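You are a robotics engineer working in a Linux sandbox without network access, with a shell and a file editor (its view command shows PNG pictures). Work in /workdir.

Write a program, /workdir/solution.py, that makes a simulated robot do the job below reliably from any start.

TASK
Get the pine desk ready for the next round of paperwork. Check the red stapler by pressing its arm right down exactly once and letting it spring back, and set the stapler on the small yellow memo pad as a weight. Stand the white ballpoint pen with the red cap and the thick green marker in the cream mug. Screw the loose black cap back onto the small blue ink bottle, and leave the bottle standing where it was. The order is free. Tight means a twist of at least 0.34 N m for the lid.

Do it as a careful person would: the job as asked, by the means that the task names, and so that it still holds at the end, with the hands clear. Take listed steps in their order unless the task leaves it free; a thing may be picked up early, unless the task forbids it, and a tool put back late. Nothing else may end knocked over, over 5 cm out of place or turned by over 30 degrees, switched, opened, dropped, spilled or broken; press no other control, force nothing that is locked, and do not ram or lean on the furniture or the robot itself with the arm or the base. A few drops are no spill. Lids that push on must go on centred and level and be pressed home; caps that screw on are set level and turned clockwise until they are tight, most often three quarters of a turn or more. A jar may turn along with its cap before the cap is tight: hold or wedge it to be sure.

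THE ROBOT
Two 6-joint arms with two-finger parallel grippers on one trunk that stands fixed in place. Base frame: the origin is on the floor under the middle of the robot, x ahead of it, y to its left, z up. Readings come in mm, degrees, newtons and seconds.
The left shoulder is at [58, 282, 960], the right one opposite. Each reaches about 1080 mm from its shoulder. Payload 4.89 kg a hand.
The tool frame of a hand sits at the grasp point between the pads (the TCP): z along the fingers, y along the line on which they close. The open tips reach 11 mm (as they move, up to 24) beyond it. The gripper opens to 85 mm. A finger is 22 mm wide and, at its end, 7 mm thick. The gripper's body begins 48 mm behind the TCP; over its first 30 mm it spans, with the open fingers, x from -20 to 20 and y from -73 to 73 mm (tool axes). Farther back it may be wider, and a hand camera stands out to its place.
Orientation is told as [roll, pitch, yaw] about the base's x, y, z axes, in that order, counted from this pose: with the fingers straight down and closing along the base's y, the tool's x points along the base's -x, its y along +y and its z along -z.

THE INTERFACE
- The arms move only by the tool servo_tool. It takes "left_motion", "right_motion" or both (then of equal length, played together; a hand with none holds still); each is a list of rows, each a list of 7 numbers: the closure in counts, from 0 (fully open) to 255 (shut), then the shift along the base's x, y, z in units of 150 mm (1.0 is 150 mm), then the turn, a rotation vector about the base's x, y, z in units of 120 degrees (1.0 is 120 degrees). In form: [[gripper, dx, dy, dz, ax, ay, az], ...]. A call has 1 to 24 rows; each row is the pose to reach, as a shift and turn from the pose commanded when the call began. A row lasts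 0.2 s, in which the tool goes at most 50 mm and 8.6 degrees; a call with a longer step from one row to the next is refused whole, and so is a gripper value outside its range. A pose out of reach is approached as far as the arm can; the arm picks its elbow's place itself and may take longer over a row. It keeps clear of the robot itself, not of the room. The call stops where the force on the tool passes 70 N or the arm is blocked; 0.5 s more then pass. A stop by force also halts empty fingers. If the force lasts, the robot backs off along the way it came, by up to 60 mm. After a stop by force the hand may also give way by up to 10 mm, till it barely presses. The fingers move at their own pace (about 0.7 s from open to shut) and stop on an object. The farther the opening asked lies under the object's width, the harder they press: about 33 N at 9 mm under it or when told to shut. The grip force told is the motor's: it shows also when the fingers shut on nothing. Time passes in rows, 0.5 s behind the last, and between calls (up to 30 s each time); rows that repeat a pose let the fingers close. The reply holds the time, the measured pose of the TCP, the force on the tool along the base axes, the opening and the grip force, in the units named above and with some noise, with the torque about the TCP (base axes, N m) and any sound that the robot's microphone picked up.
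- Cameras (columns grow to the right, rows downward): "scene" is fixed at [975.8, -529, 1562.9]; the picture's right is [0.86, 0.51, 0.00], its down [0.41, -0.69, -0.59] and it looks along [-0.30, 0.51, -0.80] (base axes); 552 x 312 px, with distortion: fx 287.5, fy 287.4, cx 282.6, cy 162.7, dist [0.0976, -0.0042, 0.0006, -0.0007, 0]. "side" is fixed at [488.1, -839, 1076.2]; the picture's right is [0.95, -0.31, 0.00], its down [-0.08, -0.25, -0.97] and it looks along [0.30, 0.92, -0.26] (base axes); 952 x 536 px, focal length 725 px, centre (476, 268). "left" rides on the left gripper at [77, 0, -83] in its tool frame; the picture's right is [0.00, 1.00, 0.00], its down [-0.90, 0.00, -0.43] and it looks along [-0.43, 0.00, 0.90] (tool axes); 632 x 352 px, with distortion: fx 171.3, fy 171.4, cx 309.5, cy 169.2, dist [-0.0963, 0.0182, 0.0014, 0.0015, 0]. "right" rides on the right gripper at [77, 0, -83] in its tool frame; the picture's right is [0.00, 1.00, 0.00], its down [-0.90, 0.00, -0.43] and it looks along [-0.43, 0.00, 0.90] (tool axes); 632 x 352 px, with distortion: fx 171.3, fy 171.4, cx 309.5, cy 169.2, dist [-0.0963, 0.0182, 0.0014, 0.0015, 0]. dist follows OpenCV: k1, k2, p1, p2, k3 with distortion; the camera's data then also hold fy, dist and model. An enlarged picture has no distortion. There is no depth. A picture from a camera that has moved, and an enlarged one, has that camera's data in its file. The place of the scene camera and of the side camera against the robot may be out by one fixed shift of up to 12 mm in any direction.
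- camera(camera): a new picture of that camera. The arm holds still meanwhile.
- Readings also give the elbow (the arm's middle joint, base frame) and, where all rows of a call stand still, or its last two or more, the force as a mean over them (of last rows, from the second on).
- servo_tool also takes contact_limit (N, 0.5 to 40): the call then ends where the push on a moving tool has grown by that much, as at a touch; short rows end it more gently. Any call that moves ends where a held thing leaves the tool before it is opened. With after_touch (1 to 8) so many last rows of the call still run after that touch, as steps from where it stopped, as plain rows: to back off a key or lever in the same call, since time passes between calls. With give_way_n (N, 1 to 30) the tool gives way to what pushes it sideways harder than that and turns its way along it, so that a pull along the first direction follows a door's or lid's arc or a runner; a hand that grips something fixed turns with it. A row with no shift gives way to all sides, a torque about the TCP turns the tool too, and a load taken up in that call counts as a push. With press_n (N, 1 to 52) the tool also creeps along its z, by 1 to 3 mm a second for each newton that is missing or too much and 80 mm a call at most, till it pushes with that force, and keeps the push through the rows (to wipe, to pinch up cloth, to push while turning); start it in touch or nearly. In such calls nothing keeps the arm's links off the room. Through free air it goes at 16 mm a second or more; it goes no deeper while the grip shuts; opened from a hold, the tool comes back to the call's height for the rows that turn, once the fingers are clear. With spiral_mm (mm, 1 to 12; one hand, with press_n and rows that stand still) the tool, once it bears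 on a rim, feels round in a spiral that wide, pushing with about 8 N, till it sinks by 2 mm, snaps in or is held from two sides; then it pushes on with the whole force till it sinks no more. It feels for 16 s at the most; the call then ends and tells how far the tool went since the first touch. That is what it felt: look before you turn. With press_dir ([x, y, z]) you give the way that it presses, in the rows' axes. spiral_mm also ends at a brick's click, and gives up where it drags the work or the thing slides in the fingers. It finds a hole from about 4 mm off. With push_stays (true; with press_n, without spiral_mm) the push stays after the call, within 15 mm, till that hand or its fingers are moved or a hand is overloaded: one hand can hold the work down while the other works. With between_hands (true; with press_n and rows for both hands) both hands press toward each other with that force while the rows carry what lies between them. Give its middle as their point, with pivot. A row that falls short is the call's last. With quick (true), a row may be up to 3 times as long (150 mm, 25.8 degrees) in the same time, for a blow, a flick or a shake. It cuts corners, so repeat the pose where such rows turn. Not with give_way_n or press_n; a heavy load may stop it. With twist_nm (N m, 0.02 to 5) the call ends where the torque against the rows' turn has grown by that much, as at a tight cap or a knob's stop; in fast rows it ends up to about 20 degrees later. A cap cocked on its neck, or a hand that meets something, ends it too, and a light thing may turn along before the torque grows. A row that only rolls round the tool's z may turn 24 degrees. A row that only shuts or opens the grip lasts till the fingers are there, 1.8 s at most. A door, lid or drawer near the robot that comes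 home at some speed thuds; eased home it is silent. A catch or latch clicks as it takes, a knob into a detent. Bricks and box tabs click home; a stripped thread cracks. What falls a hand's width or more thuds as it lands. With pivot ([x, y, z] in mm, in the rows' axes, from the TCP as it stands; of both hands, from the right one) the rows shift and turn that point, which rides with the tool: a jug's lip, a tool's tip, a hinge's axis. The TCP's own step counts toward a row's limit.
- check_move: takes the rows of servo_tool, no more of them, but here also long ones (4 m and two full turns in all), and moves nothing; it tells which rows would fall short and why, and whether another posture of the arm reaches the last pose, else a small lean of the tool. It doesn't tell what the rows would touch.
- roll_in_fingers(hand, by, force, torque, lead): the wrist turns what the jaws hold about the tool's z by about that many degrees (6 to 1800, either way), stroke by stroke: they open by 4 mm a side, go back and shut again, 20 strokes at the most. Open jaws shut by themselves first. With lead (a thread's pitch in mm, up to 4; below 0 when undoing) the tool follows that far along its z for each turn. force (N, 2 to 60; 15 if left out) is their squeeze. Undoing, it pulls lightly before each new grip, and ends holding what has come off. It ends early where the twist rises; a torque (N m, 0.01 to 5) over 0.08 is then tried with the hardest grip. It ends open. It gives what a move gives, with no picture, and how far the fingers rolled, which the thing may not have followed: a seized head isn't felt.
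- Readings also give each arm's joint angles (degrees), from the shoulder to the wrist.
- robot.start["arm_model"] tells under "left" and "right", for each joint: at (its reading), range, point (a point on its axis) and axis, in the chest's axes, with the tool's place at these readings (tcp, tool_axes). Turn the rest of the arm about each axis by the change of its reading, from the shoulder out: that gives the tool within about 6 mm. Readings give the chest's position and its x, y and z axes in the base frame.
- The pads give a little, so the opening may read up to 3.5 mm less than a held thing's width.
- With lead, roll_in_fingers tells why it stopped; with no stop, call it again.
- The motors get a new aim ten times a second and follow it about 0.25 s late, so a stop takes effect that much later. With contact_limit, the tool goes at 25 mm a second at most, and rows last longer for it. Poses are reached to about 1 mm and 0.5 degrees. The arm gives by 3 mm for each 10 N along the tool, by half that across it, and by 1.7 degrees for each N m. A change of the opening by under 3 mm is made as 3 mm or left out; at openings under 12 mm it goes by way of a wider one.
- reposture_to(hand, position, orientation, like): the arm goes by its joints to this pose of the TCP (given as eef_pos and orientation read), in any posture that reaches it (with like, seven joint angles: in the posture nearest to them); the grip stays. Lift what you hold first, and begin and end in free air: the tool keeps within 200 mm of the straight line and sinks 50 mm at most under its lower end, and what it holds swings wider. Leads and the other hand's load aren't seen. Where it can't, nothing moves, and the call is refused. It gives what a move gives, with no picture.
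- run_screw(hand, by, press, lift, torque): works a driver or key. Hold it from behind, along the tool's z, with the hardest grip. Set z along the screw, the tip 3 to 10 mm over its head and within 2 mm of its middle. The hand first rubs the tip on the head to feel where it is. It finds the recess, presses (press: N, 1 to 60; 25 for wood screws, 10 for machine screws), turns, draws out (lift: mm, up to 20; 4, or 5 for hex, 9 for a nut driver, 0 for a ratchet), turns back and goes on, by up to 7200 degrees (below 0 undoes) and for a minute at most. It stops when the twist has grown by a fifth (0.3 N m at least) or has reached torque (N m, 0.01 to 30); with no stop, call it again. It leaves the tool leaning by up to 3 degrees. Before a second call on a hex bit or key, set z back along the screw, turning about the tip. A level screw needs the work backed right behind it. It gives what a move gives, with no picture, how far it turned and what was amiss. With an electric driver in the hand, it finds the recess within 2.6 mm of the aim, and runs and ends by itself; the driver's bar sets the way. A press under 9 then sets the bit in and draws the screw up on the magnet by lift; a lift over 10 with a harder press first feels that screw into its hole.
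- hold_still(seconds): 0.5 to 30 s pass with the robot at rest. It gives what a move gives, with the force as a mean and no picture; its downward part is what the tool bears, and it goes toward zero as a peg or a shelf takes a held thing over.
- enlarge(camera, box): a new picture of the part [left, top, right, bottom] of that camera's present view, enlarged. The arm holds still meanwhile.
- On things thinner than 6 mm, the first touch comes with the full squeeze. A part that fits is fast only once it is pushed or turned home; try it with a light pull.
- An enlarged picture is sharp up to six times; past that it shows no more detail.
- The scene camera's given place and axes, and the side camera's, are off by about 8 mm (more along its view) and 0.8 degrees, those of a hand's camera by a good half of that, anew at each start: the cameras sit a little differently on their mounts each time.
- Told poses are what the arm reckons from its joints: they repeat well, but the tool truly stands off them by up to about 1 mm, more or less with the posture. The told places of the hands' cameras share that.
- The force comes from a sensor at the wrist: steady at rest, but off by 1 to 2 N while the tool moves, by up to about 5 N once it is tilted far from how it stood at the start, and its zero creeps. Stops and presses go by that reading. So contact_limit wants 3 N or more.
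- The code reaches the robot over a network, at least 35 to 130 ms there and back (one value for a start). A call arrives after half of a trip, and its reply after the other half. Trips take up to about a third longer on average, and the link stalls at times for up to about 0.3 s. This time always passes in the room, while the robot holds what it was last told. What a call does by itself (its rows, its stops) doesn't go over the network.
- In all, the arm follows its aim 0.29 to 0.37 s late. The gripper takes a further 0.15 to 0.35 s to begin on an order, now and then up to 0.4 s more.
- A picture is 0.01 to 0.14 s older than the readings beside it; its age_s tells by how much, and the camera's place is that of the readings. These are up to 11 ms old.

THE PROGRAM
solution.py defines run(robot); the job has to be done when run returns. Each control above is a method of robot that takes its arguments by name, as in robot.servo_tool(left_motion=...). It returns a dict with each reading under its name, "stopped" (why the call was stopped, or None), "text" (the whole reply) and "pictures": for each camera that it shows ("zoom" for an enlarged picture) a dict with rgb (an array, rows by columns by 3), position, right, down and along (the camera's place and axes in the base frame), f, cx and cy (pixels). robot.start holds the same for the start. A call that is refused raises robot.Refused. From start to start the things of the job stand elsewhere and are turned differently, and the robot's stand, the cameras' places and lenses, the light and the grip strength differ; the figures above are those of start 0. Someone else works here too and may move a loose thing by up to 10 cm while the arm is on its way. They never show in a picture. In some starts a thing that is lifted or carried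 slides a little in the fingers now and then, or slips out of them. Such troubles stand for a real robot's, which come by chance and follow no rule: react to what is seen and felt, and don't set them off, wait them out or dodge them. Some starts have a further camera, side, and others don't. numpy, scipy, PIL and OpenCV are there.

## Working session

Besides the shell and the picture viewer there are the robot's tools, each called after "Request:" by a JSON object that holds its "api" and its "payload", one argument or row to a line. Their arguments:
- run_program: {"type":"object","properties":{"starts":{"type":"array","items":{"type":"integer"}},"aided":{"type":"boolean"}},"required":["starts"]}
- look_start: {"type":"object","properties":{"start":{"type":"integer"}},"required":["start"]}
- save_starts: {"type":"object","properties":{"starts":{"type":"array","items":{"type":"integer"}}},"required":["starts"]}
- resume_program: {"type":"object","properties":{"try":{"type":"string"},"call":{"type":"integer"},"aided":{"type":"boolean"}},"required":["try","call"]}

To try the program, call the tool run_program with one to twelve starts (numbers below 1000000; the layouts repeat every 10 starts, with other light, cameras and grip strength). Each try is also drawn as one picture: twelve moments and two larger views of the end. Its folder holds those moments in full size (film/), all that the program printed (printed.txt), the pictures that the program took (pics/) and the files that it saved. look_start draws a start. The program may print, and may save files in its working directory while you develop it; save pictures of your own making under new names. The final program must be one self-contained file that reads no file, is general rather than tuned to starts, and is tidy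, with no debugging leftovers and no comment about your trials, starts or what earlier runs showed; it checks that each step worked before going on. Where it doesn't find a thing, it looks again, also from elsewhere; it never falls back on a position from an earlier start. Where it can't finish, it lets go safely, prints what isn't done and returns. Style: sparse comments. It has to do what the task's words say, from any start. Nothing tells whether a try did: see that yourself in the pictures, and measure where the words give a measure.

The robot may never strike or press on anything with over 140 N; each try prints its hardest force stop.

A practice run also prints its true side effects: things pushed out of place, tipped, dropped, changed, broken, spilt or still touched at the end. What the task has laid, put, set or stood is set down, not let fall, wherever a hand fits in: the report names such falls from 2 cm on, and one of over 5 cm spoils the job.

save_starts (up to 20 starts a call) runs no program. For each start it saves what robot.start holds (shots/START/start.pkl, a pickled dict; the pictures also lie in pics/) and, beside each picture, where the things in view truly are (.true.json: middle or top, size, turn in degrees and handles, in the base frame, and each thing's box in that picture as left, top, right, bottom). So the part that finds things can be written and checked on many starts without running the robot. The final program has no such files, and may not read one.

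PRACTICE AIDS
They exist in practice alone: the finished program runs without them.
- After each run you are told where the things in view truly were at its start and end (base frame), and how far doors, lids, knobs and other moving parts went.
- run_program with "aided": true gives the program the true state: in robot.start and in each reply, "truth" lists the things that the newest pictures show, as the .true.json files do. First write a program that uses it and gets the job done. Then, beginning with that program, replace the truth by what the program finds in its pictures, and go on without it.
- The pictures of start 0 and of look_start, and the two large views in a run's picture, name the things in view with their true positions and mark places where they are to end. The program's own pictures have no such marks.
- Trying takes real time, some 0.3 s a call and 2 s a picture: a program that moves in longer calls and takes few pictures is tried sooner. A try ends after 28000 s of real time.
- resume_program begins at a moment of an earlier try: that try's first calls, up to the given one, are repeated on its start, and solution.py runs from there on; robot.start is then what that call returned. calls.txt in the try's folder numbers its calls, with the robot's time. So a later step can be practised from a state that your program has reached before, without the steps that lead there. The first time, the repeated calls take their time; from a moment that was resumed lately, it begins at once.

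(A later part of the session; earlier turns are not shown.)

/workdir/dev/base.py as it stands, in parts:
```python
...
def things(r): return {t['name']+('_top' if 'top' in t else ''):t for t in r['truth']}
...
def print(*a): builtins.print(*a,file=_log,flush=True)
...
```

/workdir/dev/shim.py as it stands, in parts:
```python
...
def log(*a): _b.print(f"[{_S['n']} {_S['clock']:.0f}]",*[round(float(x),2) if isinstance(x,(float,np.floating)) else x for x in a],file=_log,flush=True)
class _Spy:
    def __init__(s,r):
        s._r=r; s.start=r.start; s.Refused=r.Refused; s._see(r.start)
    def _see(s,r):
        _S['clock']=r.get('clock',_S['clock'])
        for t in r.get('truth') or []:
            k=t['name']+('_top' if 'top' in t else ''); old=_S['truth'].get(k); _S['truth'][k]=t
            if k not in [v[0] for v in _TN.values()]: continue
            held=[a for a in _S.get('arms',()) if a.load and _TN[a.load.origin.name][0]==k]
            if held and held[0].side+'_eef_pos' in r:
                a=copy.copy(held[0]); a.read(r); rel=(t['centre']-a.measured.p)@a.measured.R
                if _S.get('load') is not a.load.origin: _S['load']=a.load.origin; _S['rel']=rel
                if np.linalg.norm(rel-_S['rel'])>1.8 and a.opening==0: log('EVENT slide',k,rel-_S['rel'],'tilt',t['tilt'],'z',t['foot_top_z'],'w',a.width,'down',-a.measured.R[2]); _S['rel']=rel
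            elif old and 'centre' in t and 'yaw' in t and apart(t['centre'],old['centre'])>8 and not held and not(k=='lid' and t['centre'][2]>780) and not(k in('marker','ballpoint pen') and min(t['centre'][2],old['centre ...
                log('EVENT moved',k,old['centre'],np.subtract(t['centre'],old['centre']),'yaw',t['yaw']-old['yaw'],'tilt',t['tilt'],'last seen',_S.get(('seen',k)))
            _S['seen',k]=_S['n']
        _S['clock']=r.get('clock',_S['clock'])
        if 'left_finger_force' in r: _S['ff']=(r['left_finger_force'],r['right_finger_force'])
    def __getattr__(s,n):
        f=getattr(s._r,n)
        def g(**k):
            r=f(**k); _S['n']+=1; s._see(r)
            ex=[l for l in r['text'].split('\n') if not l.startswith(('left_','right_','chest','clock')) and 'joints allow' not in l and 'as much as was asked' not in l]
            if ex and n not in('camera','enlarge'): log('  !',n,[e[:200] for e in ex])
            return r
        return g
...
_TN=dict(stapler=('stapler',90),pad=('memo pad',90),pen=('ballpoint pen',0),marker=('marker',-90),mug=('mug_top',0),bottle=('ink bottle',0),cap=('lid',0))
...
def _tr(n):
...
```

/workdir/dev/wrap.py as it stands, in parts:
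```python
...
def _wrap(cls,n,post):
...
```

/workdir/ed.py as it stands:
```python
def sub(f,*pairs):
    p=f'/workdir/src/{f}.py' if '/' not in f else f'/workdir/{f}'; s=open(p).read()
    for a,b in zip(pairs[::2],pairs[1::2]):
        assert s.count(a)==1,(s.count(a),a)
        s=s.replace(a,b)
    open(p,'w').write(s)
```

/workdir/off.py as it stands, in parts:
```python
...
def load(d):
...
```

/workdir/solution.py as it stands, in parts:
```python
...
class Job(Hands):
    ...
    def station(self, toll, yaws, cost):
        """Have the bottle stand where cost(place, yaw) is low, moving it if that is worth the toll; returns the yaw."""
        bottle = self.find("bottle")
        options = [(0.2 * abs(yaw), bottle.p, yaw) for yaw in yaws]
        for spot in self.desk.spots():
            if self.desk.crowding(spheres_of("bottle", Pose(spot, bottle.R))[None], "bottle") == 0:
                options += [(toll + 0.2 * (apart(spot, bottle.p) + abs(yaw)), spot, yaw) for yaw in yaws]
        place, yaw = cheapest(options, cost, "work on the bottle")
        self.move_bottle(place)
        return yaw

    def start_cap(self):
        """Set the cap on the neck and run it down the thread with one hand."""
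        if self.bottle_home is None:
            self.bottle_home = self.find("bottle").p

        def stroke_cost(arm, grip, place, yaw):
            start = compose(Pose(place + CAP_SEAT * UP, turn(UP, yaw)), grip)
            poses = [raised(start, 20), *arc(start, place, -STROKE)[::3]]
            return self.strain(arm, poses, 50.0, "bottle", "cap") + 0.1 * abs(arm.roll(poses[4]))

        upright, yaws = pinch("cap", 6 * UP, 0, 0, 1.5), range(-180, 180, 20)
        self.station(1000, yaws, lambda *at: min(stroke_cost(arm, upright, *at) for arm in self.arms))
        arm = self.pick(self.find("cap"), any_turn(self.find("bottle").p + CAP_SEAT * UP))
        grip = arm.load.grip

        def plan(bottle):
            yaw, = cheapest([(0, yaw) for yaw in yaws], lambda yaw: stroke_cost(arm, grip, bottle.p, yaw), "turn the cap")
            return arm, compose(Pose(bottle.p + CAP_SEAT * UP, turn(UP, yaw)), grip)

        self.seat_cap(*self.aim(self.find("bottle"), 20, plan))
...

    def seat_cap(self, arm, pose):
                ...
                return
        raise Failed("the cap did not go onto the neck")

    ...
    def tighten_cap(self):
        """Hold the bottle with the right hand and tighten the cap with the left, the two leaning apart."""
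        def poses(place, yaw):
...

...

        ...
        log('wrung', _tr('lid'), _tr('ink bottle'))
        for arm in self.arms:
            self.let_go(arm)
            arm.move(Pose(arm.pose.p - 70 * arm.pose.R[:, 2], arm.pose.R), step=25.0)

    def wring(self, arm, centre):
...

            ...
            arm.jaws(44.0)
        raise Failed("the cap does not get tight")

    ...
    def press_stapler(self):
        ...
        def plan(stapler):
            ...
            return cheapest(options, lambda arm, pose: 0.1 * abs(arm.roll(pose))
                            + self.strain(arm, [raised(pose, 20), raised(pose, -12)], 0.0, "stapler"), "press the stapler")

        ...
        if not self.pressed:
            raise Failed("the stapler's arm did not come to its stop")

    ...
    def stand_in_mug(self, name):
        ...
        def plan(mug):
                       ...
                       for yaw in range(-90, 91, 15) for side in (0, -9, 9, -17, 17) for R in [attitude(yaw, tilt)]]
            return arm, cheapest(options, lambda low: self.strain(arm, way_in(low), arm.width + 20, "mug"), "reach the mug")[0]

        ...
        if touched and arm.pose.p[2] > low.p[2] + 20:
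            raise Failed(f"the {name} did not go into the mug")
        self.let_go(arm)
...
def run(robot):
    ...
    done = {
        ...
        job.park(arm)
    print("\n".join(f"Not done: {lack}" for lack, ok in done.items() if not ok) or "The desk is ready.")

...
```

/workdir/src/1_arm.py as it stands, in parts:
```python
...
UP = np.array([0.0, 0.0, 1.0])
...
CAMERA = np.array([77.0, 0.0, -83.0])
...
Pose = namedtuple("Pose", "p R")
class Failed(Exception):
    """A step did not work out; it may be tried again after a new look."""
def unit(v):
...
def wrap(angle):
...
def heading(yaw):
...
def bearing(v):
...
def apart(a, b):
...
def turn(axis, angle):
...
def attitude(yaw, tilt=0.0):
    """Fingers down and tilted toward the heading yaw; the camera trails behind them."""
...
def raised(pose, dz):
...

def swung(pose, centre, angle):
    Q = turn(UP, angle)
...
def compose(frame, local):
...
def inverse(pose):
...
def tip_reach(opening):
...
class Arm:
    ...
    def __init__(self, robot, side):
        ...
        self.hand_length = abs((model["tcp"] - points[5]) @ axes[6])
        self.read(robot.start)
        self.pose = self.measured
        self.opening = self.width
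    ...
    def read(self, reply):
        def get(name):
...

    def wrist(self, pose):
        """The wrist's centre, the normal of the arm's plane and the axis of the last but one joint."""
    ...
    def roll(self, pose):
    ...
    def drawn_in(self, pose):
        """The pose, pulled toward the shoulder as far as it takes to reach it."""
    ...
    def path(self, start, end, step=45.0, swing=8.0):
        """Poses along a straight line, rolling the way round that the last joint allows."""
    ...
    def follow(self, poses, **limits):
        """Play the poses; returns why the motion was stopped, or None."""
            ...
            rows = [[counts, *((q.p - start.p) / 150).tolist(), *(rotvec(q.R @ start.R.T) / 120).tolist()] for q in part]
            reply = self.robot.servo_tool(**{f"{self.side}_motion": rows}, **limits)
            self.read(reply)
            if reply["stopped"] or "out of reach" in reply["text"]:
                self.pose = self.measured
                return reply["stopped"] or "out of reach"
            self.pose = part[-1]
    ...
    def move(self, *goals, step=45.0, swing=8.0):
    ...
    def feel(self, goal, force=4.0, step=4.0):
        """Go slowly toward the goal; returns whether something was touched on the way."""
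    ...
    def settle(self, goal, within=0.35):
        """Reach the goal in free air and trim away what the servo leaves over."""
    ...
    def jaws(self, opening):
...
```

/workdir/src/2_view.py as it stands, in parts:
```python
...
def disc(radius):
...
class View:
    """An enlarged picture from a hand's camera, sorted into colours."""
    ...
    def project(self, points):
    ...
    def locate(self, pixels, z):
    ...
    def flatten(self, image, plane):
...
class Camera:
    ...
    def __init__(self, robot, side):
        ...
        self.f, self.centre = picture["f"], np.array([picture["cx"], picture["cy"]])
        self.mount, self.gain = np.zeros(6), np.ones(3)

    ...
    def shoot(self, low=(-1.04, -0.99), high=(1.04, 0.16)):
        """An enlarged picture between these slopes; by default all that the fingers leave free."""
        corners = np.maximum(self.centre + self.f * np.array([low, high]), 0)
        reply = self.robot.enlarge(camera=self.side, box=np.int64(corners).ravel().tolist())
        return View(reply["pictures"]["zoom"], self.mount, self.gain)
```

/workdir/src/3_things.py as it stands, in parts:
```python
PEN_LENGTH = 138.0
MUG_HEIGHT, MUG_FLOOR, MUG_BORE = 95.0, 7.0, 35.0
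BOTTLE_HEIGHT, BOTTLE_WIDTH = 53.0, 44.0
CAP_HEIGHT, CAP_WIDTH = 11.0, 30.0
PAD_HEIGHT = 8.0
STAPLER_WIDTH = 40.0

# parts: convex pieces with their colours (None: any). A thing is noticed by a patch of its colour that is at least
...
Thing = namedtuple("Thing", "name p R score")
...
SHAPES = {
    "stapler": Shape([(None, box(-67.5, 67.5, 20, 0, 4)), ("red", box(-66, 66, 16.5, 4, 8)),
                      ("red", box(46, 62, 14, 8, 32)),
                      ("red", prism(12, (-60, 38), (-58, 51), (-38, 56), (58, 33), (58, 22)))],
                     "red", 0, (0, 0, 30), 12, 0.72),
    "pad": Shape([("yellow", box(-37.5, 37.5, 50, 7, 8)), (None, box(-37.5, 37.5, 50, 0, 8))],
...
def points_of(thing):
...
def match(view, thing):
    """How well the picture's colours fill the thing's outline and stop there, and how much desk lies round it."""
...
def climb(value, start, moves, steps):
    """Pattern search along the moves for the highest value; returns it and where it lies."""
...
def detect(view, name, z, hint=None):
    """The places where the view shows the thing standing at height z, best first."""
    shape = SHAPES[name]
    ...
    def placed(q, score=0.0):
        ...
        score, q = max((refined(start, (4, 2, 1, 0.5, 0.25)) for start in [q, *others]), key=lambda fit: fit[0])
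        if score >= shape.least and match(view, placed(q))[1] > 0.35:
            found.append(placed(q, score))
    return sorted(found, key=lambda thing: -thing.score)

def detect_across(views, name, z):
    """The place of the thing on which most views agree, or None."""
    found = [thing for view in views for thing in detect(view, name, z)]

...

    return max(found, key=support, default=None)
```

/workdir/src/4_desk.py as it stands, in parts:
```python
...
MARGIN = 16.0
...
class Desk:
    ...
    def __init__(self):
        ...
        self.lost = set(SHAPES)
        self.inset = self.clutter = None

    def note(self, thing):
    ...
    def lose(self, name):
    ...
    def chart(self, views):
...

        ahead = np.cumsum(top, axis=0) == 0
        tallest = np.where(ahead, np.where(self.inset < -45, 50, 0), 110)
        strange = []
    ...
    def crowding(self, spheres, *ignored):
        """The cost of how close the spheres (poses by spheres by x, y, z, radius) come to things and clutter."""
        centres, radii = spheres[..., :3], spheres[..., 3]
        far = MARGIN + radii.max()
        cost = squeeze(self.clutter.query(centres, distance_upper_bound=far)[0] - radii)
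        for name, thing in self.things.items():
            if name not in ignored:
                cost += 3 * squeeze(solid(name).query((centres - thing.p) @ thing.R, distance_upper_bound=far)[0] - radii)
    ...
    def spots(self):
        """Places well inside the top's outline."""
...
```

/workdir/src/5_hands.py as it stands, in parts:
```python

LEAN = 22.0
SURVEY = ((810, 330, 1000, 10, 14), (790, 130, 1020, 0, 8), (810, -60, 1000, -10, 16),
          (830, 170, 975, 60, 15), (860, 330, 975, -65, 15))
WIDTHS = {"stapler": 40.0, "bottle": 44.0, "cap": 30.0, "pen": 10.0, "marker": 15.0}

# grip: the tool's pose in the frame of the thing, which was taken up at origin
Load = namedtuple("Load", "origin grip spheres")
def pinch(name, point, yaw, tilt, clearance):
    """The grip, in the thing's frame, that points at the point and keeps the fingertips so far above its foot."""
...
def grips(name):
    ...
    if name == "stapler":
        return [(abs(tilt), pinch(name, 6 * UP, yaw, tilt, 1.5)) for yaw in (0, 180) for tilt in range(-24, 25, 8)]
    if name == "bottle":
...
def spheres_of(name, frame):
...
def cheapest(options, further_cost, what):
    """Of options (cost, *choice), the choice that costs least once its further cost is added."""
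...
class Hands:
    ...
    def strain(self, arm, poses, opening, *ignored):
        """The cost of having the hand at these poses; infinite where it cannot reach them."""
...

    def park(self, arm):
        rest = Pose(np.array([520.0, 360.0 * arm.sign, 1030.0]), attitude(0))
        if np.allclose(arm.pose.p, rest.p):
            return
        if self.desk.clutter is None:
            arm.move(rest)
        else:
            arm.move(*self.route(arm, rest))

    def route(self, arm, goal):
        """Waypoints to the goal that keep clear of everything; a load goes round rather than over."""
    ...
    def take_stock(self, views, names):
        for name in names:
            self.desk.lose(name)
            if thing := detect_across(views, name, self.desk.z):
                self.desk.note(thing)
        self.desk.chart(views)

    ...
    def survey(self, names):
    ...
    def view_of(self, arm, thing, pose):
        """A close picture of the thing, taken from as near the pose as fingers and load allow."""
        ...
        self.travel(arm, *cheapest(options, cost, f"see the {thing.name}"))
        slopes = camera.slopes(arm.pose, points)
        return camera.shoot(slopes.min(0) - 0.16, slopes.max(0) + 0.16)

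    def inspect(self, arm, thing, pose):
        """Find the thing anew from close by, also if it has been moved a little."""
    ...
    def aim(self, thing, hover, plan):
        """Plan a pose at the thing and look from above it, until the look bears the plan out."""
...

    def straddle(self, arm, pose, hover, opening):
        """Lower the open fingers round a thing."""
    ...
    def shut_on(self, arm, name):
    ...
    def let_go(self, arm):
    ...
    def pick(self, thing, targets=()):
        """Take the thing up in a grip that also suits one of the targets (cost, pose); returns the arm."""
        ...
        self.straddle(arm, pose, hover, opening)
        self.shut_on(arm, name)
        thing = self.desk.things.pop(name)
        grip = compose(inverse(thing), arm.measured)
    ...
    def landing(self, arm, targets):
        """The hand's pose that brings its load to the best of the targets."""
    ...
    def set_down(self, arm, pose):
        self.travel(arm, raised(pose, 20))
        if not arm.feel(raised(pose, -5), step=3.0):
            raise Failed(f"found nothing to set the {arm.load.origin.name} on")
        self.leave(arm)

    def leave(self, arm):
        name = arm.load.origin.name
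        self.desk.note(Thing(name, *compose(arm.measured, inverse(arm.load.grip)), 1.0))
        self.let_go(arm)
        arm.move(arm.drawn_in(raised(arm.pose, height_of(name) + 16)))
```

```bash
cd /workdir && cp -r src src_v1 && python3 - <<'E'
from ed import sub
sub('3_things',
'''BOTTLE_HEIGHT, BOTTLE_WIDTH = 53.0, 44.0
CAP_HEIGHT, CAP_WIDTH = 11.0, 30.0
PAD_HEIGHT = 8.0
STAPLER_WIDTH = 40.0
''','''PAD_HEIGHT = 8.0
WIDTHS = {"stapler": 29.0, "bottle": 44.0, "cap": 30.0, "pen": 10.0, "marker": 15.0}
''',
'''    """The places where the view shows the thing standing at height z, best first."""''',
'''    """The places where the view shows the thing standing at height z, best first. At the hint, less proof will do."""''',
'''        if score >= shape.least and match(view, placed(q))[1] > 0.35:
''','''        expected = hint is not None and apart(q, hint.p) < 8
        if score >= shape.least - 0.12 * expected and (expected or match(view, placed(q))[1] > 0.35):
''',
'''def detect_across(views, name, z):''','''def detect_across(views, name, z, hint):''',
'''detect(view, name, z)]''','''detect(view, name, z, hint)]''',
'''    return max(found, key=support, default=None)
''','''    return max(found, key=support, default=None)


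def stays(view, thing):
    """Whether the view, in which fingers may hide a part, shows the thing where it was."""
    score, p = climb(lambda p: match(view, thing._replace(p=p))[0], thing.p, thing.R.T[:2], (8, 4, 2))
    return score > 0.5 and apart(p, thing.p) < 11


def on_yellow(view, thing):
    """Whether yellow paper shows all round the thing's middle."""
    yellow = cv2.morphologyEx(view.masks["yellow"].view(np.uint8), cv2.MORPH_OPEN, disc(2))
    paper = (view.locate(np.argwhere(yellow)[:, ::-1], thing.p[2]) - thing.p)[:, :2]
    paper = np.float32(paper[np.hypot(*paper.T) < 90])
    return len(paper) > 3 and cv2.pointPolygonTest(cv2.convexHull(paper), (0, 0), True) > 20


def standing(view, name, mug):
    """The pen or marker as it leans in the mug, found from above as a stripe from the floor over the rim; or None."""
    top, foot, reach = np.array(list(itertools.product(range(0, 360, 4), range(100, 261, 10), (31, 24, 16, 8)))).T
    low = mug.p + MUG_FLOOR * UP + reach[:, None] * np.array([heading(yaw) for yaw in top + foot])
    axes = mug.p + MUG_HEIGHT * UP + (MUG_BORE - WIDTHS[name] / 2) * np.array([heading(yaw) for yaw in top]) - low
    axes /= np.linalg.norm(axes, axis=1, keepdims=True)
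    sides = np.cross(view.eye - low, axes)
    sides /= np.linalg.norm(sides, axis=1, keepdims=True)
    line = low + np.linspace(20, PEN_LENGTH - 12, 16)[:, None, None] * axes

    def colour(offset):
        return view.flatten(np.log(view.rgb + 8), line + offset * sides)

    inner, outer = WIDTHS[name] / 5, WIDTHS[name] / 2 + 2.5
    contrast = np.minimum(*(np.linalg.norm(colour(way * inner) - colour(way * outer), axis=2) for way in (1, -1)))
    fitting = view.masks["green"] if name == "marker" else view.masks["pen"]
    scores = (np.minimum(contrast / 0.15, 1) * view.flatten(fitting, line)).mean(0)
    lengths = np.linalg.norm(view.project(line[-1]) - view.project(line[0]), axis=1)
    best = np.argmax((scores - 0.5) * lengths)
    if scores[best] < 0.75:
        return None
    side = unit(np.cross(UP, axes[best]))
    R = np.column_stack([axes[best], side, np.cross(axes[best], side)])
    return Thing(name, low[best] + R @ [PEN_LENGTH / 2, 0, -WIDTHS[name] / 2], R, scores[best])
''')
sub('4_desk',
'self.inset = self.clutter = None','self.inset = self.ends = self.clutter = None',
'''
        ahead = np.cumsum''','''        self.ends = np.quantile(plane[top > 0, 1], [0, 1])

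        ahead = np.cumsum''',
'''come to things and clutter."""''','''come to things and clutter.

        A wall may stand at either end of the desk, so reaching past an end costs too.
        """''',
'''        for name, thing in self.things.items():
            if name not in ignored:''','''        overhang = np.maximum(self.ends[0] - centres[..., 1], centres[..., 1] - self.ends[1]) + radii + MARGIN
        cost += 2 * max(overhang.max(), 0)
        for name, thing in self.things.items():
            if name not in ignored:''')
sub('5_hands',
'''LEAN = 22.0
''','',
'''WIDTHS = {"stapler": 40.0, "bottle": 44.0, "cap": 30.0, "pen": 10.0, "marker": 15.0}
''','',
'''pinch(name, 6 * UP, yaw, tilt, 1.5)) for yaw in (0, 180) for tilt in range(-24, 25, 8)]''','''pinch(name, 38 * UP, yaw, tilt, 18.0)) for yaw in (0, 180) for tilt in range(-24, 49, 8)]''',
'''            self.desk.lose(name)
            if thing := detect_across(views, name, self.desk.z):
                self.desk.note(thing)
''','''            if thing := detect_across(views, name, self.desk.z, self.desk.things.get(name)):
                self.desk.note(thing)
            else:
                self.desk.lose(name)
''',
'''        slopes = camera.slopes(arm.pose, points)
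        return camera.shoot(slopes.min(0) - 0.16, slopes.max(0) + 0.16)
''','''        return camera.frame(arm.pose, points)
''',
'''    def straddle(self''','''    def confirm(self, arm, thing):
        """A last look, from where the hand is, before it acts on the thing."""
        if not stays(self.cameras[arm].frame(arm.pose, points_of(thing)), thing):
            raise Failed(f"the {thing.name} is no longer under the hand")

    def straddle(self''',
'''        self.shut_on(arm, name)
        thing = self''','''        self.confirm(arm, self.desk.things[name])
        self.shut_on(arm, name)
        thing = self''',
'''        self.travel(arm, raised(pose, 20))
        if not arm.feel(raised(pose, -5), step=3.0):
            raise Failed(f"found nothing to set the {arm.load.origin.name} on")
        self.leave(arm)

    def leave(self, arm):
        name = arm.load.origin.name
        self.desk.note(Thing(name, *compose(arm.measured, inverse(arm.load.grip)), 1.0))
''','''        name = arm.load.origin.name
        self.travel(arm, raised(pose, 20))
        if not arm.feel(raised(pose, -6), step=3.0):
            raise Failed(f"found nothing to set the {name} on")
        self.desk.note(Thing(name, *compose(pose, inverse(arm.load.grip)), 1.0))
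''')
sub('2_view',
'''        corners = np.maximum(self.centre + self.f * np.array([low, high]), 0)
''','''        corners = np.clip(self.centre + self.f * np.array([low, high]), 0, self.size)
''',
'''        self.mount, self.gain''','''        self.size = np.shape(picture["rgb"])[1::-1]
        self.mount, self.gain''',
'''        return View(reply["pictures"]["zoom"], self.mount, self.gain)
''','''        return View(reply["pictures"]["zoom"], self.mount, self.gain)

    def frame(self, pose, points):
        slopes = self.slopes(pose, points)
        return self.shoot(slopes.min(0) - 0.16, slopes.max(0) + 0.16)
''')
sub('1_arm',
'''            reply = self.robot.servo_tool(**{f"{self.side}_motion": rows}, **limits)
''','''            try:
                reply = self.robot.servo_tool(**{f"{self.side}_motion": rows}, **limits)
            except self.robot.Refused as refusal:
                return str(refusal)
''') if 0 else None
E
cat > src/6_job.py <<'E'


TRIES = 6
TIGHT, TIGHT_ENOUGH = 0.5, 0.41
CAP_SEAT = 48.0
STROKE, TIGHTENING_STROKE = 110.0, 60.0
STAPLER_TOP = np.array([-42.0, 0.0, 56.0])
PEN_LEAN = 22.0


def any_turn(place):
    return [(0, Pose(place, turn(UP, yaw))) for yaw in range(0, 360, 30)]


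def arc(pose, centre, angle):
    return [swung(pose, centre, part) for part in np.linspace(0, angle, int(abs(angle) / 7.5) + 2)]


def honeycomb(spacing, count):
    """Evenly spread level shifts, the smallest first."""
    shifts = [spacing * (i * heading(0) + j * heading(60)) for i in range(-4, 5) for j in range(-4, 5)]
    return sorted(shifts, key=np.linalg.norm)[:count]


class Job(Hands):
    """The steps of the job and the checks of their results."""

    def __init__(self, robot):
        super().__init__(robot)
        self.failures = Failed, robot.Refused
        self.loose = set(SHAPES)
        self.bottle_home = None
        self.upset = self.tight = self.pressed = self.sprang_back = False

    def find(self, name):
        if name not in self.desk.things:
            raise Failed(f"the {name} is not in sight")
        return self.desk.things[name]

    def overhead(self, name):
        """An arm, the thing, and a pose from which that arm's camera looks down on it."""
        thing = self.find(name)
        arm = min(self.arms, key=lambda arm: apart(arm.base, thing.p))
        R = attitude(bearing(thing.p - arm.base))
        return arm, thing, arm.drawn_in(Pose(thing.p + 285 * UP - R @ CAMERA, R))

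    def carry(self, name, targets):
        arm = self.pick(self.find(name), targets)
        self.set_down(arm, self.landing(arm, targets))

    def station(self, toll, yaws, cost):
        """Have the bottle stand where cost(place, yaw) is low, moving it if that is worth the toll; returns the yaw."""
        bottle = self.find("bottle")
        if self.bottle_home is None:
            self.bottle_home = bottle.p
        options = [(0.2 * abs(yaw), bottle.p, yaw) for yaw in yaws]
        for spot in self.desk.spots():
            if self.desk.crowding(spheres_of("bottle", Pose(spot, bottle.R))[None], "bottle") == 0:
                options += [(toll + 0.2 * (apart(spot, bottle.p) + abs(yaw)), spot, yaw) for yaw in yaws]
        place, yaw = cheapest(options, cost, "work on the bottle")
        if place is not bottle.p:
            self.carry("bottle", any_turn(place))
        return yaw

    def screw_cap(self):
        if "cap" in self.loose:
            self.start_cap()
        self.tighten_cap()

    def start_cap(self):
        """Set the cap on the neck and run it down the thread with one hand."""
        def stroke_cost(arm, grip, place, yaw):
            start = compose(Pose(place + CAP_SEAT * UP, turn(UP, yaw)), grip)
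            poses = [raised(start, 20), *arc(start, place, -STROKE)[::3]]
            return self.strain(arm, poses, 50.0, "bottle", "cap") + 0.1 * abs(arm.roll(poses[4]))

        upright, yaws = pinch("cap", 6 * UP, 0, 0, 1.5), range(-180, 180, 20)
        self.station(1000, yaws, lambda *at: min(stroke_cost(arm, upright, *at) for arm in self.arms))
        arm = self.pick(self.find("cap"), any_turn(self.find("bottle").p + CAP_SEAT * UP))
        grip = arm.load.grip

        def plan(bottle):
            yaw, = cheapest([(0, yaw) for yaw in yaws], lambda yaw: stroke_cost(arm, grip, bottle.p, yaw), "turn the cap")
            return arm, compose(Pose(bottle.p + CAP_SEAT * UP, turn(UP, yaw)), grip)

        self.seat_cap(*self.aim(self.find("bottle"), 20, plan))
        self.run_down(arm)

    def seat_cap(self, arm, pose):
        """Dab the cap on the rim here and there until it sinks over the neck."""
        self.travel(arm, raised(pose, 20))
        for shift in honeycomb(1.5, 31):
            trial = Pose(pose.p + shift, pose.R)
            arm.settle(raised(trial, 9))
            if not arm.feel(raised(trial, -4), step=2.0):
                break
            if arm.measured.p[2] < pose.p[2] + 2.2:
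                return
        raise Failed("the cap did not go onto the neck")

    def run_down(self, arm):
        """Let the cap settle level, then turn it stroke by stroke while it sinks."""
        start, sunk = arm.pose, 0.0
        centre = compose(start, inverse(arm.load.grip)).p
        self.desk.note(self.find("bottle")._replace(p=np.r_[centre[:2], self.desk.z]))
        self.loose.discard("cap")
        self.let_go(arm)
        for press in (5, 5, 8, 8, 11):
            arm.move(start)
            self.shut_on(arm, "cap")
            poses = arc(raised(start, -press), centre, -STROKE)
            arm.move(poses[0])
            before = arm.measured.p[2]
            arm.move(*poses)
            sunk += before - arm.measured.p[2]
            arm.move(raised(arm.pose, press - 2))
            self.let_go(arm)
            if sunk > 1.8:
                break
        arm.move(arm.drawn_in(raised(arm.pose, 25)))

    def tighten_cap(self):
        """Hold the bottle with the right hand and tighten the cap with the left, the two leaning apart."""
        def poses(place, yaw):
            frame = Pose(place, turn(UP, yaw))
            return compose(frame, pinch("bottle", 11.5 * UP, 80, 45, 4)), compose(frame, pinch("cap", 49 * UP, -70, 35, 41))

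        def cost(place, yaw):
            hold, twist = poses(place, yaw)
            return (self.strain(self.right, [hold, raised(hold, 70)], 64.0, "bottle")
                    + self.strain(self.left, [raised(twist, 35), *arc(twist, place, -TIGHTENING_STROKE)[::3]], 52.0, "bottle"))

        yaw = self.station(60, range(-45, 46, 15), cost)
        self.right.opening = 64.0
        self.straddle(*self.aim(self.find("bottle"), 70, lambda bottle: (self.right, poses(bottle.p, yaw)[0])), 70, 64.0)
        self.shut_on(self.right, "bottle")
        bottle = self.find("bottle")
        self.right.load = Load(bottle, compose(inverse(bottle), self.right.pose), np.empty((0, 4)))
        self.straddle(self.left, poses(bottle.p, yaw)[1], 35, 44.0)
        self.wring(self.left, bottle.p)
        self.tight = True
        for arm in self.arms:
            self.let_go(arm)
            arm.move(backed(arm.pose, 70), step=25.0)

    def wring(self, arm, centre):
        def twist():
            return arm.moment[2] + np.cross(arm.measured.p - centre, arm.force)[2] / 1000

        start, most = arm.pose, 0.0
        for _ in range(12):
            arm.move(start, start)
            zero, turned = twist(), 0.0
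            self.shut_on(arm, "cap")
            while most < TIGHT and turned < TIGHTENING_STROKE:
                turned = min(turned + np.clip((TIGHT - most) / 0.045, 3, 10), TIGHTENING_STROKE)
                arm.move(*[swung(start, centre, -turned)] * 2)
                most = max(most, twist() - zero)
            if most >= TIGHT_ENOUGH:
                return
            arm.jaws(44.0)
        raise Failed("the cap does not get tight")

    def bottle_in_place(self):
        return self.bottle_home is None or apart(self.inspect(*self.overhead("bottle")).p, self.bottle_home) < 9

    def return_bottle(self):
        self.carry("bottle", any_turn(self.bottle_home))

    def press_stapler(self):
        """Push the arm down in one go, step by step, until it gives no more; then feel it follow the fingers up."""
        def plan(stapler):
            options = [(abs(tilt) + 0.3 * apart(stapler.p, arm.base), arm,
                        compose(stapler, backed(Pose(STAPLER_TOP, attitude(yaw, tilt)), tip_reach(0))))
                       for arm in self.arms for yaw in (0, 180) for tilt in range(-16, 33, 8)]
            return cheapest(options, lambda arm, pose: 0.1 * abs(arm.roll(pose))
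                            + self.strain(arm, [raised(pose, 20), raised(pose, -12)], 0.0, "stapler"), "press the stapler")

        if self.pressed:
            return
        arm, top = self.aim(self.find("stapler"), 20, plan)
        stapler = self.find("stapler")
        arm.opening = 0.0
        self.travel(arm, raised(top, 20))
        arm.move(raised(top, 5))
        self.confirm(arm, stapler)
        rest, travel, gave = arm.force[2], -5.0, np.inf
        while gave > 0.5 and travel < 18 and arm.force[2] - rest < 56:
            depth = top.p[2] - arm.pose.p[2] + 3.5
            arm.follow([Pose(top.p - depth * UP - 0.3 * max(travel, 0) * stapler.R[:, 0], top.R)] * 2)
            gave = top.p[2] - arm.measured.p[2] - travel
            travel += max(gave, 0)
        self.pressed = 8 < travel < 18
        if not self.pressed:
            raise Failed("the stapler's arm did not come to its stop")
        arm.move(raised(top, -5), step=10.0)
        self.sprang_back = arm.force[2] - rest > 1.5
        arm.move(raised(top, 20), step=10.0)

    def stapler_on_pad(self):
        if "stapler" not in self.loose:
            arm, stapler, pose = self.overhead("stapler")
            view = self.view_of(arm, stapler, pose)
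            if stays(view, stapler) and on_yellow(view, stapler):
                return True
            self.loose |= {"stapler", "pad"}
            self.survey(self.loose)
        return False

    def weigh_pad(self):
        def targets(pad):
            return [(60 * abs(heading(yaw)[0]), compose(pad, Pose(PAD_HEIGHT * UP, turn(UP, yaw)))) for yaw in range(0, 360, 30)]

        arm = self.pick(self.find("stapler"), targets(self.find("pad")))
        self.set_down(*self.aim(self.find("pad"), 14, lambda pad: (arm, self.landing(arm, targets(pad)))))
        self.loose -= {"stapler", "pad"}

    def in_mug(self, name):
        if name not in self.loose or name in self.desk.lost:
            arm, mug, pose = self.overhead("mug")
            mug = self.inspect(arm, mug, pose)
            if leaning := standing(self.view_of(arm, mug, arm.pose), name, mug):
                self.desk.note(leaning)
                self.loose.discard(name)
                return True
            self.loose.add(name)
            self.desk.lose(name)
        return False

    def stand_in_mug(self, name):
        self.find("mug")
        arm = self.pick(self.find(name))
        grip = arm.load.grip
        outward = -np.sign(grip.p[0]) * heading(0)
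        tip = (outward * PEN_LENGTH / 2 + WIDTHS[name] / 2 * UP - grip.p) @ grip.R
        tilt = np.degrees(np.arccos(outward @ grip.R[:, 2])) - PEN_LEAN
        hover = MUG_HEIGHT + 15

        def cost(low):
            return self.strain(arm, [raised(low, dz) for dz in np.linspace(0, hover, 5)], arm.width + 20, "mug")

        def plan(mug):
            options = [(abs(side) + 0.1 * abs(yaw), Pose(mug.p + turn(UP, yaw) @ [-14, side, MUG_FLOOR] - R @ tip, R))
                       for yaw in range(-90, 91, 15) for side in (0, -9, 9, -16, 16) for R in [attitude(yaw, tilt)]]
            return arm, cheapest(options, cost, "reach the mug")[0]

        _, low = self.aim(self.find("mug"), hover, plan)
        self.travel(arm, raised(low, hover))
        if arm.feel(low, 3.0, 5.0) and arm.pose.p[2] > low.p[2] + 20:
            raise Failed(f"the {name} did not go into the mug")
        self.confirm(arm, self.find("mug"))
        self.let_go(arm)
        self.loose.discard(name)
        self.desk.note(Thing(name, *compose(low, inverse(grip)), 1.0))
        arm.move(backed(arm.pose, 50), step=20.0)

    def withdraw(self):
        """Put back what is held and take both hands clear."""
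        for arm in self.arms:
            arm.jaws(arm.opening)
            if arm.load and abs(arm.width - WIDTHS[arm.load.origin.name]) > 4.5:
                self.desk.lose(arm.load.origin.name)
            elif arm.load and arm.load.origin.name not in self.desk.things:
                self.set_down(arm, compose(arm.load.origin, arm.load.grip))
            self.let_go(arm)
            arm.follow(arm.path(arm.pose, arm.drawn_in(raised(arm.pose, 60)), 20.0))
            self.park(arm)

    def achieve(self, holds, act):
        """Act until the check holds; after a failure, withdraw and look over the desk anew."""
        for left in range(TRIES, -1, -1):
            try:
                if self.upset:
                    self.withdraw()
                    if self.surveys:
                        self.survey(self.loose)
                    self.upset = False
                if holds():
                    return True
                if left:
                    act()
            except self.failures as why:
                print(f"Setback: {why}")
                self.upset = True
        return False


def run(robot):
    job = Job(robot)
    goals = {
        "screw the cap tight": (lambda: job.tight, job.screw_cap),
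        "leave the ink bottle where it was": (job.bottle_in_place, job.return_bottle),
        "check the stapler": (lambda: job.sprang_back, job.press_stapler),
        "set the stapler on the memo pad": (job.stapler_on_pad, job.weigh_pad),
        "stand the marker in the mug": (lambda: job.in_mug("marker"), lambda: job.stand_in_mug("marker")),
        "stand the pen in the mug": (lambda: job.in_mug("pen"), lambda: job.stand_in_mug("pen")),
    }
    undone = list(goals)
    if job.achieve(lambda: job.surveys, job.get_bearings):
        for _ in range(2):  # the second round sees to it that everything still holds
            undone = [goal for goal, steps in goals.items() if not job.achieve(*steps)]
    if not job.achieve(lambda: all(map(job.parked, job.arms)), job.withdraw):
        undone.append("take the hands clear")
    print("\n".join(f"Not done: {goal}" for goal in undone) or "The desk is ready.")
E
python3 - <<'E'
from ed import sub
sub('1_arm','''def swung(''','''def backed(pose, distance):
    return Pose(pose.p - distance * pose.R[:, 2], pose.R)


def swung(''',
'''        self.read(robot.start)
''','''        self.rest = Pose(np.array([520.0, 360.0 * self.sign, 1030.0]), attitude(0))
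        self.read(robot.start)
''')
sub('5_hands','''    def park(self, arm):
        rest = Pose(np.array([520.0, 360.0 * arm.sign, 1030.0]), attitude(0))
        if np.allclose(arm.pose.p, rest.p):
            return
        if self.desk.clutter is None:
            arm.move(rest)
        else:
            arm.move(*self.route(arm, rest))
''','''    def park(self, arm):
        if not arm.rests():
            arm.move(*([arm.rest] if self.desk.clutter is None else self.route(arm, arm.rest)))
''')
sub('1_arm','''    def wrist(self''','''    def rests(self):
        return np.allclose(self.pose.p, self.rest.p)

    def wrist(self''')
sub('6_job','all(map(job.parked, job.arms))','all(arm.rests() for arm in job.arms)',
'''        for arm in self.arms:
            arm.jaws(arm.opening)''','''        for arm in self.arms:
            if arm.rests():
                continue
            arm.jaws(arm.opening)''')
sub('dev/shim.py',"class _Spy:","def print(*a): _b.print(*a); log('FAILED' if 'Setback' in a[0] else 'SAY',*a)\nclass _Spy:")
s=open('dev/wrap.py').read()
s+='''
def _ld(a): return _tr(_TN[a.load.origin.name][0]) if a.load else ''
_wrap(Arm,'feel',lambda r,t,s,g,*a:(s.load or r) and log('feel',s.load and s.load.origin.name,r,s.measured.p-g.p,s.force,_ld(s)))
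_wrap(Job,'run_down',lambda r,t,s,a:log('ran down',_tr('lid'),_tr('ink bottle')))
_wrap(Job,'wring',lambda r,t,s,a,c:log('wrung',a.moment[2]+np.cross(a.measured.p-c,a.force)[2]/1000,a.force,_tr('lid'),_tr('ink bottle')))
_wrap(Job,'press_stapler',lambda r,t,s:log('pressed',s.pressed,s.sprang_back))
_stays=stays
def stays(view,thing):
    score,p=climb(lambda p:match(view,thing._replace(p=p))[0],thing.p,thing.R.T[:2],(8,4,2)); log('stays',thing.name,score,apart(p,thing.p)); return _stays(view,thing)
_standing=standing
def standing(view,name,mug):
    r=_standing(view,name,mug); log('standing',name,r and r.score); return r
'''
open('dev/wrap.py','w').write(s)
E
./mk
```

```text
(no output)
```

Request:
{"api": "run_program", "payload": {
  "starts": [2,9,0,1],
  "aided": true
}}

```text
start 2: the program ran to its end; ended at 1006 s after 578 calls; force stops 0; side effects: none; picture: runs/014_start2/film.png
truly, at the start (base frame, mm): stapler arm middle [905.0, -22.0, 781.0], turned to -0.0 degrees (shut 0.0, open 7.0); stapler middle [911.0, -22.0, 761.0], turned -93.0 degrees; memo pad middle [941.0, 146.0, 748.0], turned -93.0 degrees; ballpoint pen middle [795.0, -125.0, 749.0], turned 87.0 degrees; mug top [840.0, -219.0, 751.0], turned -93.0 degrees; marker middle [817.0, -610.0, 752.0], turned 70.0 degrees; ink bottle middle [898.0, 385.0, 771.0], turned -133.0 degrees; mug middle [839.0, -236.0, 792.0], turned -93.0 degrees; memory stick middle [815.0, -432.0, 629.0], turned -93.0 degrees; blue phone stand back rest middle [1029.0, -315.0, 795.0], turned to 27.0 degrees (shut 10.0, open 84.0); lid middle [809.0, 114.0, 750.0], turned -93.0 degrees; blue phone stand middle [1029.0, -315.0, 751.0], turned -108.0 degrees; tape dispenser middle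 [871.0, 615.0, 776.0], turned 177.0 degrees; code card middle [852.0, -545.0, 626.0], turned -93.0 degrees; mouse middle [1061.0, -462.0, 765.0], turned -68.0 degrees; mouse pad middle [1051.0, -461.0, 746.0], turned -93.0 degrees
truly, at the end (base frame, mm): stapler arm middle [940.0, 138.0, 789.0], turned to -0.0 degrees (shut 0.0, open 7.0); stapler middle [943.0, 143.0, 769.0], turned -33.0 degrees; memo pad middle [942.0, 145.0, 748.0], turned -93.0 degrees; ballpoint pen middle [854.0, -205.0, 815.0], turned 22.0 degrees; mug top [840.0, -219.0, 751.0], turned -93.0 degrees; marker middle [857.0, -219.0, 817.0], turned 87.0 degrees; ink bottle middle [899.0, 387.0, 771.0], turned -151.0 degrees; mug middle [839.0, -236.0, 792.0], turned -93.0 degrees; lid middle [899.0, 387.0, 796.0], turned 68.0 degrees
truly, parts that move: stapler arm turns from 0 (shut) to 7 (open) degrees: -0 at the start, -0 to 7.3 on the way, -0 at the end; blue phone stand back rest turns from 10 (shut) to 84 (open) degrees: 27 at the start, 27 to 27 on the way, 27 at the end; mouse left button slides from 0 (shut) to 2 (open) mm: -0 at the start, -0 to -0 on the way, -0 at the end; pine desk right first drawer slides from 0 (shut) to 400 (open) mm: 0 at the start, 0 to 0 on the way, 0 at the end; mouse right button slides from 0 (shut) to 2 (open) mm: -0 at the start, -0 to -0 on the way, -0 at the end; keyboard number pad zero key slides from 0 (shut) to 3 (open) mm: -0 at the start, -0 to -0 on the way, -0 at the end; keyboard number pad three key slides from 0 (shut) to 3 (open) mm: -0 at the start, -0 to -0 on the way, -0 at the end; keyboard number pad two key slides from 0 (shut) to 3 (open) mm: -0 at the start, -0 to -0 on the way, -0 at the end
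Setback: the left arm was stopped: out of reach
Setback: the stapler is no longer under the hand
Setback: the stapler is no longer under the hand
Setback: the stapler is no longer under the hand
Setback: the stapler is no longer under the hand
Setback: the stapler is no longer under the hand
Setback: the stapler is no longer under the hand
Setback: the pad is not in sight
Setback: the pad is not in sight
Setback: the pad is not in sight
Setback: the pad is not in sight
Setback: the pad is not in sight
Setback: the pad is not in sight
Not done: set the stapler on the memo pad

start 9: the program ran to its end; ended at 880 s after 540 calls; force stops 0; side effects: none; picture: runs/014_start9/film.png
truly, at the start (base frame, mm): stapler arm middle [871.0, 24.0, 793.0], turned to -0.0 degrees (shut 0.0, open 7.0); stapler middle [877.0, 24.0, 773.0], turned -93.0 degrees; memo pad middle [906.0, 193.0, 760.0], turned -93.0 degrees; ballpoint pen middle [762.0, -79.0, 761.0], turned 87.0 degrees; mug top [808.0, -173.0, 763.0], turned -93.0 degrees; marker middle [743.0, -536.0, 764.0], turned 71.0 degrees; ink bottle middle [887.0, 413.0, 783.0], turned -44.0 degrees; mug middle [807.0, -191.0, 804.0], turned -93.0 degrees; lid middle [774.0, 159.0, 762.0], turned -93.0 degrees
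truly, at the end (base frame, mm): stapler arm middle [900.0, 189.0, 801.0], turned to -0.0 degrees (shut 0.0, open 7.0); stapler middle [905.0, 192.0, 781.0], turned -63.0 degrees; memo pad middle [906.0, 193.0, 760.0], turned -93.0 degrees; ballpoint pen middle [818.0, -182.0, 824.0], turned -35.0 degrees; mug top [808.0, -173.0, 763.0], turned -93.0 degrees; marker middle [821.0, -166.0, 828.0], turned 48.0 degrees; ink bottle middle [887.0, 412.0, 783.0], turned -54.0 degrees; mug middle [807.0, -191.0, 804.0], turned -93.0 degrees; lid middle [887.0, 412.0, 808.0], turned 80.0 degrees
truly, parts that move: stapler arm turns from 0 (shut) to 7 (open) degrees: -0 at the start, -0 to -0 on the way, -0 at the end; mouse left button slides from 0 (shut) to 2 (open) mm: -0 at the start, -0 to -0 on the way, -0 at the end; mouse right button slides from 0 (shut) to 2 (open) mm: -0 at the start, -0 to -0 on the way, -0 at the end; blue phone stand back rest turns from 10 (shut) to 84 (open) degrees: 27 at the start, 27 to 27 on the way, 27 at the end; memo holder jaw turns from 0 (shut) to 25 (open) degrees: -0 at the start, -0 to -0 on the way, -0 at the end; keyboard number pad three key slides from 0 (shut) to 3 (open) mm: -0 at the start, -0 to -0 on the way, -0 at the end; keyboard number pad zero key slides from 0 (shut) to 3 (open) mm: -0 at the start, -0 to -0 on the way, -0 at the end; keyboard number pad two key slides from 0 (shut) to 3 (open) mm: -0 at the start, -0 to -0 on the way, -0 at the end
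Setback: the stapler is no longer under the hand
Setback: the stapler is no longer under the hand
Setback: the stapler is no longer under the hand
Setback: the stapler is no longer under the hand
Setback: the stapler is no longer under the hand
Setback: the stapler is no longer under the hand
Setback: the stapler is no longer under the hand
Setback: the stapler is no longer under the hand
Setback: the stapler is no longer under the hand
Setback: the stapler is no longer under the hand
Setback: the stapler is no longer under the hand
Setback: the stapler is no longer under the hand
Not done: check the stapler

start 0: the program ran to its end; ended at 1289 s after 765 calls; force stops 0; side effects: none; picture: runs/014_start0/film.png
truly, at the start (base frame, mm): stapler arm middle [843.0, -35.0, 784.0], turned to -0.0 degrees (shut 0.0, open 7.0); stapler middle [849.0, -35.0, 765.0], turned -92.0 degrees; memo pad middle [874.0, 134.0, 752.0], turned -92.0 degrees; ballpoint pen middle [736.0, -140.0, 752.0], turned 88.0 degrees; mug top [783.0, -233.0, 755.0], turned -92.0 degrees; marker middle [777.0, -373.0, 755.0], turned 96.0 degrees; ink bottle middle [748.0, 312.0, 774.0], turned -30.0 degrees; mug middle [782.0, -251.0, 795.0], turned -92.0 degrees; lid middle [743.0, 98.0, 753.0], turned -92.0 degrees; green phone stand back rest middle [981.0, 218.0, 798.0], turned to 27.0 degrees (shut 10.0, open 84.0); green phone stand middle [982.0, 218.0, 755.0], turned -92.0 degrees; tape dispenser middle [790.0, 601.0, 779.0], turned 178.0 degrees; blue phone stand back rest middle [975.0, -324.0, 798.0], turned to 27.0 degrees (shut 10.0, open 84.0); tape roll middle [791.0, 638.0, 787.0], turned -92.0 degrees
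truly, at the end (base frame, mm): stapler arm middle [877.0, 127.0, 792.0], turned to -0.0 degrees (shut 0.0, open 7.0); stapler middle [877.0, 133.0, 773.0], turned -1.0 degrees; memo pad middle [875.0, 135.0, 752.0], turned -92.0 degrees; ballpoint pen middle [793.0, -233.0, 814.0], turned -1.0 degrees; mug top [783.0, -233.0, 755.0], turned -92.0 degrees; marker middle [827.0, -338.0, 755.0], turned 93.0 degrees; ink bottle middle [747.0, 312.0, 774.0], turned -40.0 degrees; lid middle [747.0, 312.0, 799.0], turned 62.0 degrees; mug middle [782.0, -251.0, 795.0], turned -92.0 degrees; tape dispenser middle [790.0, 601.0, 779.0], turned 178.0 degrees
truly, parts that move: stapler arm turns from 0 (shut) to 7 (open) degrees: -0 at the start, -0 to 7.3 on the way, -0 at the end; green phone stand back rest turns from 10 (shut) to 84 (open) degrees: 27 at the start, 27 to 27 on the way, 27 at the end; blue phone stand back rest turns from 10 (shut) to 84 (open) degrees: 27 at the start, 27 to 27 on the way, 27 at the end; memo holder jaw turns from 0 (shut) to 25 (open) degrees: -0 at the start, -0 to -0 on the way, -0 at the end; answering machine page key slides from 0 (shut) to 2 (open) mm: -0 at the start, -0 to -0 on the way, -0 at the end; mouse left button slides from 0 (shut) to 2 (open) mm: -0 at the start, -0 to -0 on the way, -0 at the end; mouse right button slides from 0 (shut) to 2 (open) mm: -0 at the start, -0 to -0 on the way, -0 at the end; keyboard number pad zero key slides from 0 (shut) to 3 (open) mm: -0 at the start, -0 to -0 on the way, -0 at the end
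Setback: the stapler is no longer under the hand
Setback: the stapler is no longer under the hand
Setback: the stapler is no longer under the hand
Setback: the stapler is no longer under the hand
Setback: the stapler is no longer under the hand
Setback: the stapler is no longer under the hand
Setback: the right hand met something on its way down
Setback: found no way to see the mug
Setback: found no way to see the mug
Setback: found no way to see the mug
Setback: found no way to see the mug
Setback: found no way to see the mug
Setback: found no way to see the mug
Setback: found no way to see the mug
Setback: found no way to see the mug
Setback: found no way to see the mug
Setback: found no way to see the mug
Setback: found no way to see the mug
Not done: stand the marker in the mug

start 1: the program ran to its end; ended at 1616 s after 1016 calls; force stops 0; side effects: none; picture: runs/014_start1/film.png
truly, at the start (base frame, mm): stapler arm middle [856.0, -113.0, 793.0], turned to -0.0 degrees (shut 0.0, open 7.0); stapler middle [862.0, -113.0, 773.0], turned -97.0 degrees; memo pad middle [902.0, 53.0, 760.0], turned -97.0 degrees; ballpoint pen middle [740.0, -209.0, 761.0], turned 83.0 degrees; mug top [779.0, -305.0, 763.0], turned -97.0 degrees; marker middle [841.0, -496.0, 763.0], turned 117.0 degrees; ink bottle middle [935.0, 262.0, 783.0], turned -4.0 degrees; mug middle [777.0, -323.0, 804.0], turned -97.0 degrees; lid middle [768.0, 29.0, 762.0], turned -97.0 degrees; blue phone stand back rest middle [962.0, -412.0, 806.0], turned to 27.0 degrees (shut 10.0, open 84.0); blue phone stand middle [962.0, -412.0, 763.0], turned -112.0 degrees; green phone stand back rest middle [1016.0, 127.0, 806.0], turned to 27.0 degrees (shut 10.0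, open 84.0); keyboard number pad zero key middle [1011.0, -280.0, 776.0], slid to -0.0 (shut 0.0, open 3.0); keyboard number pad three key middle [1026.0, -320.0, 776.0], slid to -0.0 (shut 0.0, open 3.0); keyboard number pad two key middle [1028.0, -301.0, 776.0], slid to -0.0 (shut 0.0, open 3.0); keyboard right key middle [1015.0, -245.0, 776.0], slid to -0.0 (shut 0.0, open 3.0)
truly, at the end (base frame, mm): stapler arm middle [903.0, 48.0, 801.0], turned to -0.0 degrees (shut 0.0, open 7.0); stapler middle [903.0, 55.0, 781.0], turned -6.0 degrees; memo pad middle [903.0, 55.0, 760.0], turned -97.0 degrees; ballpoint pen middle [799.0, -297.0, 828.0], turned -30.0 degrees; mug top [779.0, -305.0, 763.0], turned -97.0 degrees; marker middle [788.0, -309.0, 825.0], turned -108.0 degrees; ink bottle middle [935.0, 263.0, 783.0], turned -14.0 degrees; mug middle [777.0, -323.0, 804.0], turned -97.0 degrees
truly, parts that move: stapler arm turns from 0 (shut) to 7 (open) degrees: -0 at the start, -0 to 1.8 on the way, -0 at the end; blue phone stand back rest turns from 10 (shut) to 84 (open) degrees: 27 at the start, 27 to 27 on the way, 27 at the end; green phone stand back rest turns from 10 (shut) to 84 (open) degrees: 27 at the start, 27 to 27 on the way, 27 at the end; keyboard number pad zero key slides from 0 (shut) to 3 (open) mm: -0 at the start, -0 to -0 on the way, -0 at the end; keyboard number pad three key slides from 0 (shut) to 3 (open) mm: -0 at the start, -0 to -0 on the way, -0 at the end; keyboard number pad two key slides from 0 (shut) to 3 (open) mm: -0 at the start, -0 to -0 on the way, -0 at the end; keyboard right key slides from 0 (shut) to 3 (open) mm: -0 at the start, -0 to -0 on the way, -0 at the end; keyboard number pad one key slides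 from 0 (shut) to 3 (open) mm: -0 at the start, -0 to -0 on the way, -0 at the end
Setback: the cap did not go onto the neck
Setback: the stapler is no longer under the hand
Setback: the stapler is no longer under the hand
Setback: the stapler is no longer under the hand
Setback: the stapler is no longer under the hand
Setback: the stapler is no longer under the hand
Setback: the stapler is no longer under the hand
Setback: the pad is not in sight
Setback: the pad is not in sight
Setback: the pad is not in sight
Setback: the pad is not in sight
Setback: the pad is not in sight
Setback: the stapler's arm did not come to its stop
Setback: the stapler's arm did not come to its stop
Setback: the stapler's arm did not come to its stop
Setback: the stapler's arm did not come to its stop
Setback: the stapler's arm did not come to its stop
Setback: the stapler's arm did not come to its stop
Setback: the pad is not in sight
Setback: the pad is not in sight
Setback: the pad is not in sight
Setback: the pad is not in sight
Setback: the pad is not in sight
Setback: the pad is not in sight
Not done: check the stapler
Not done: set the stapler on the memo pad
```

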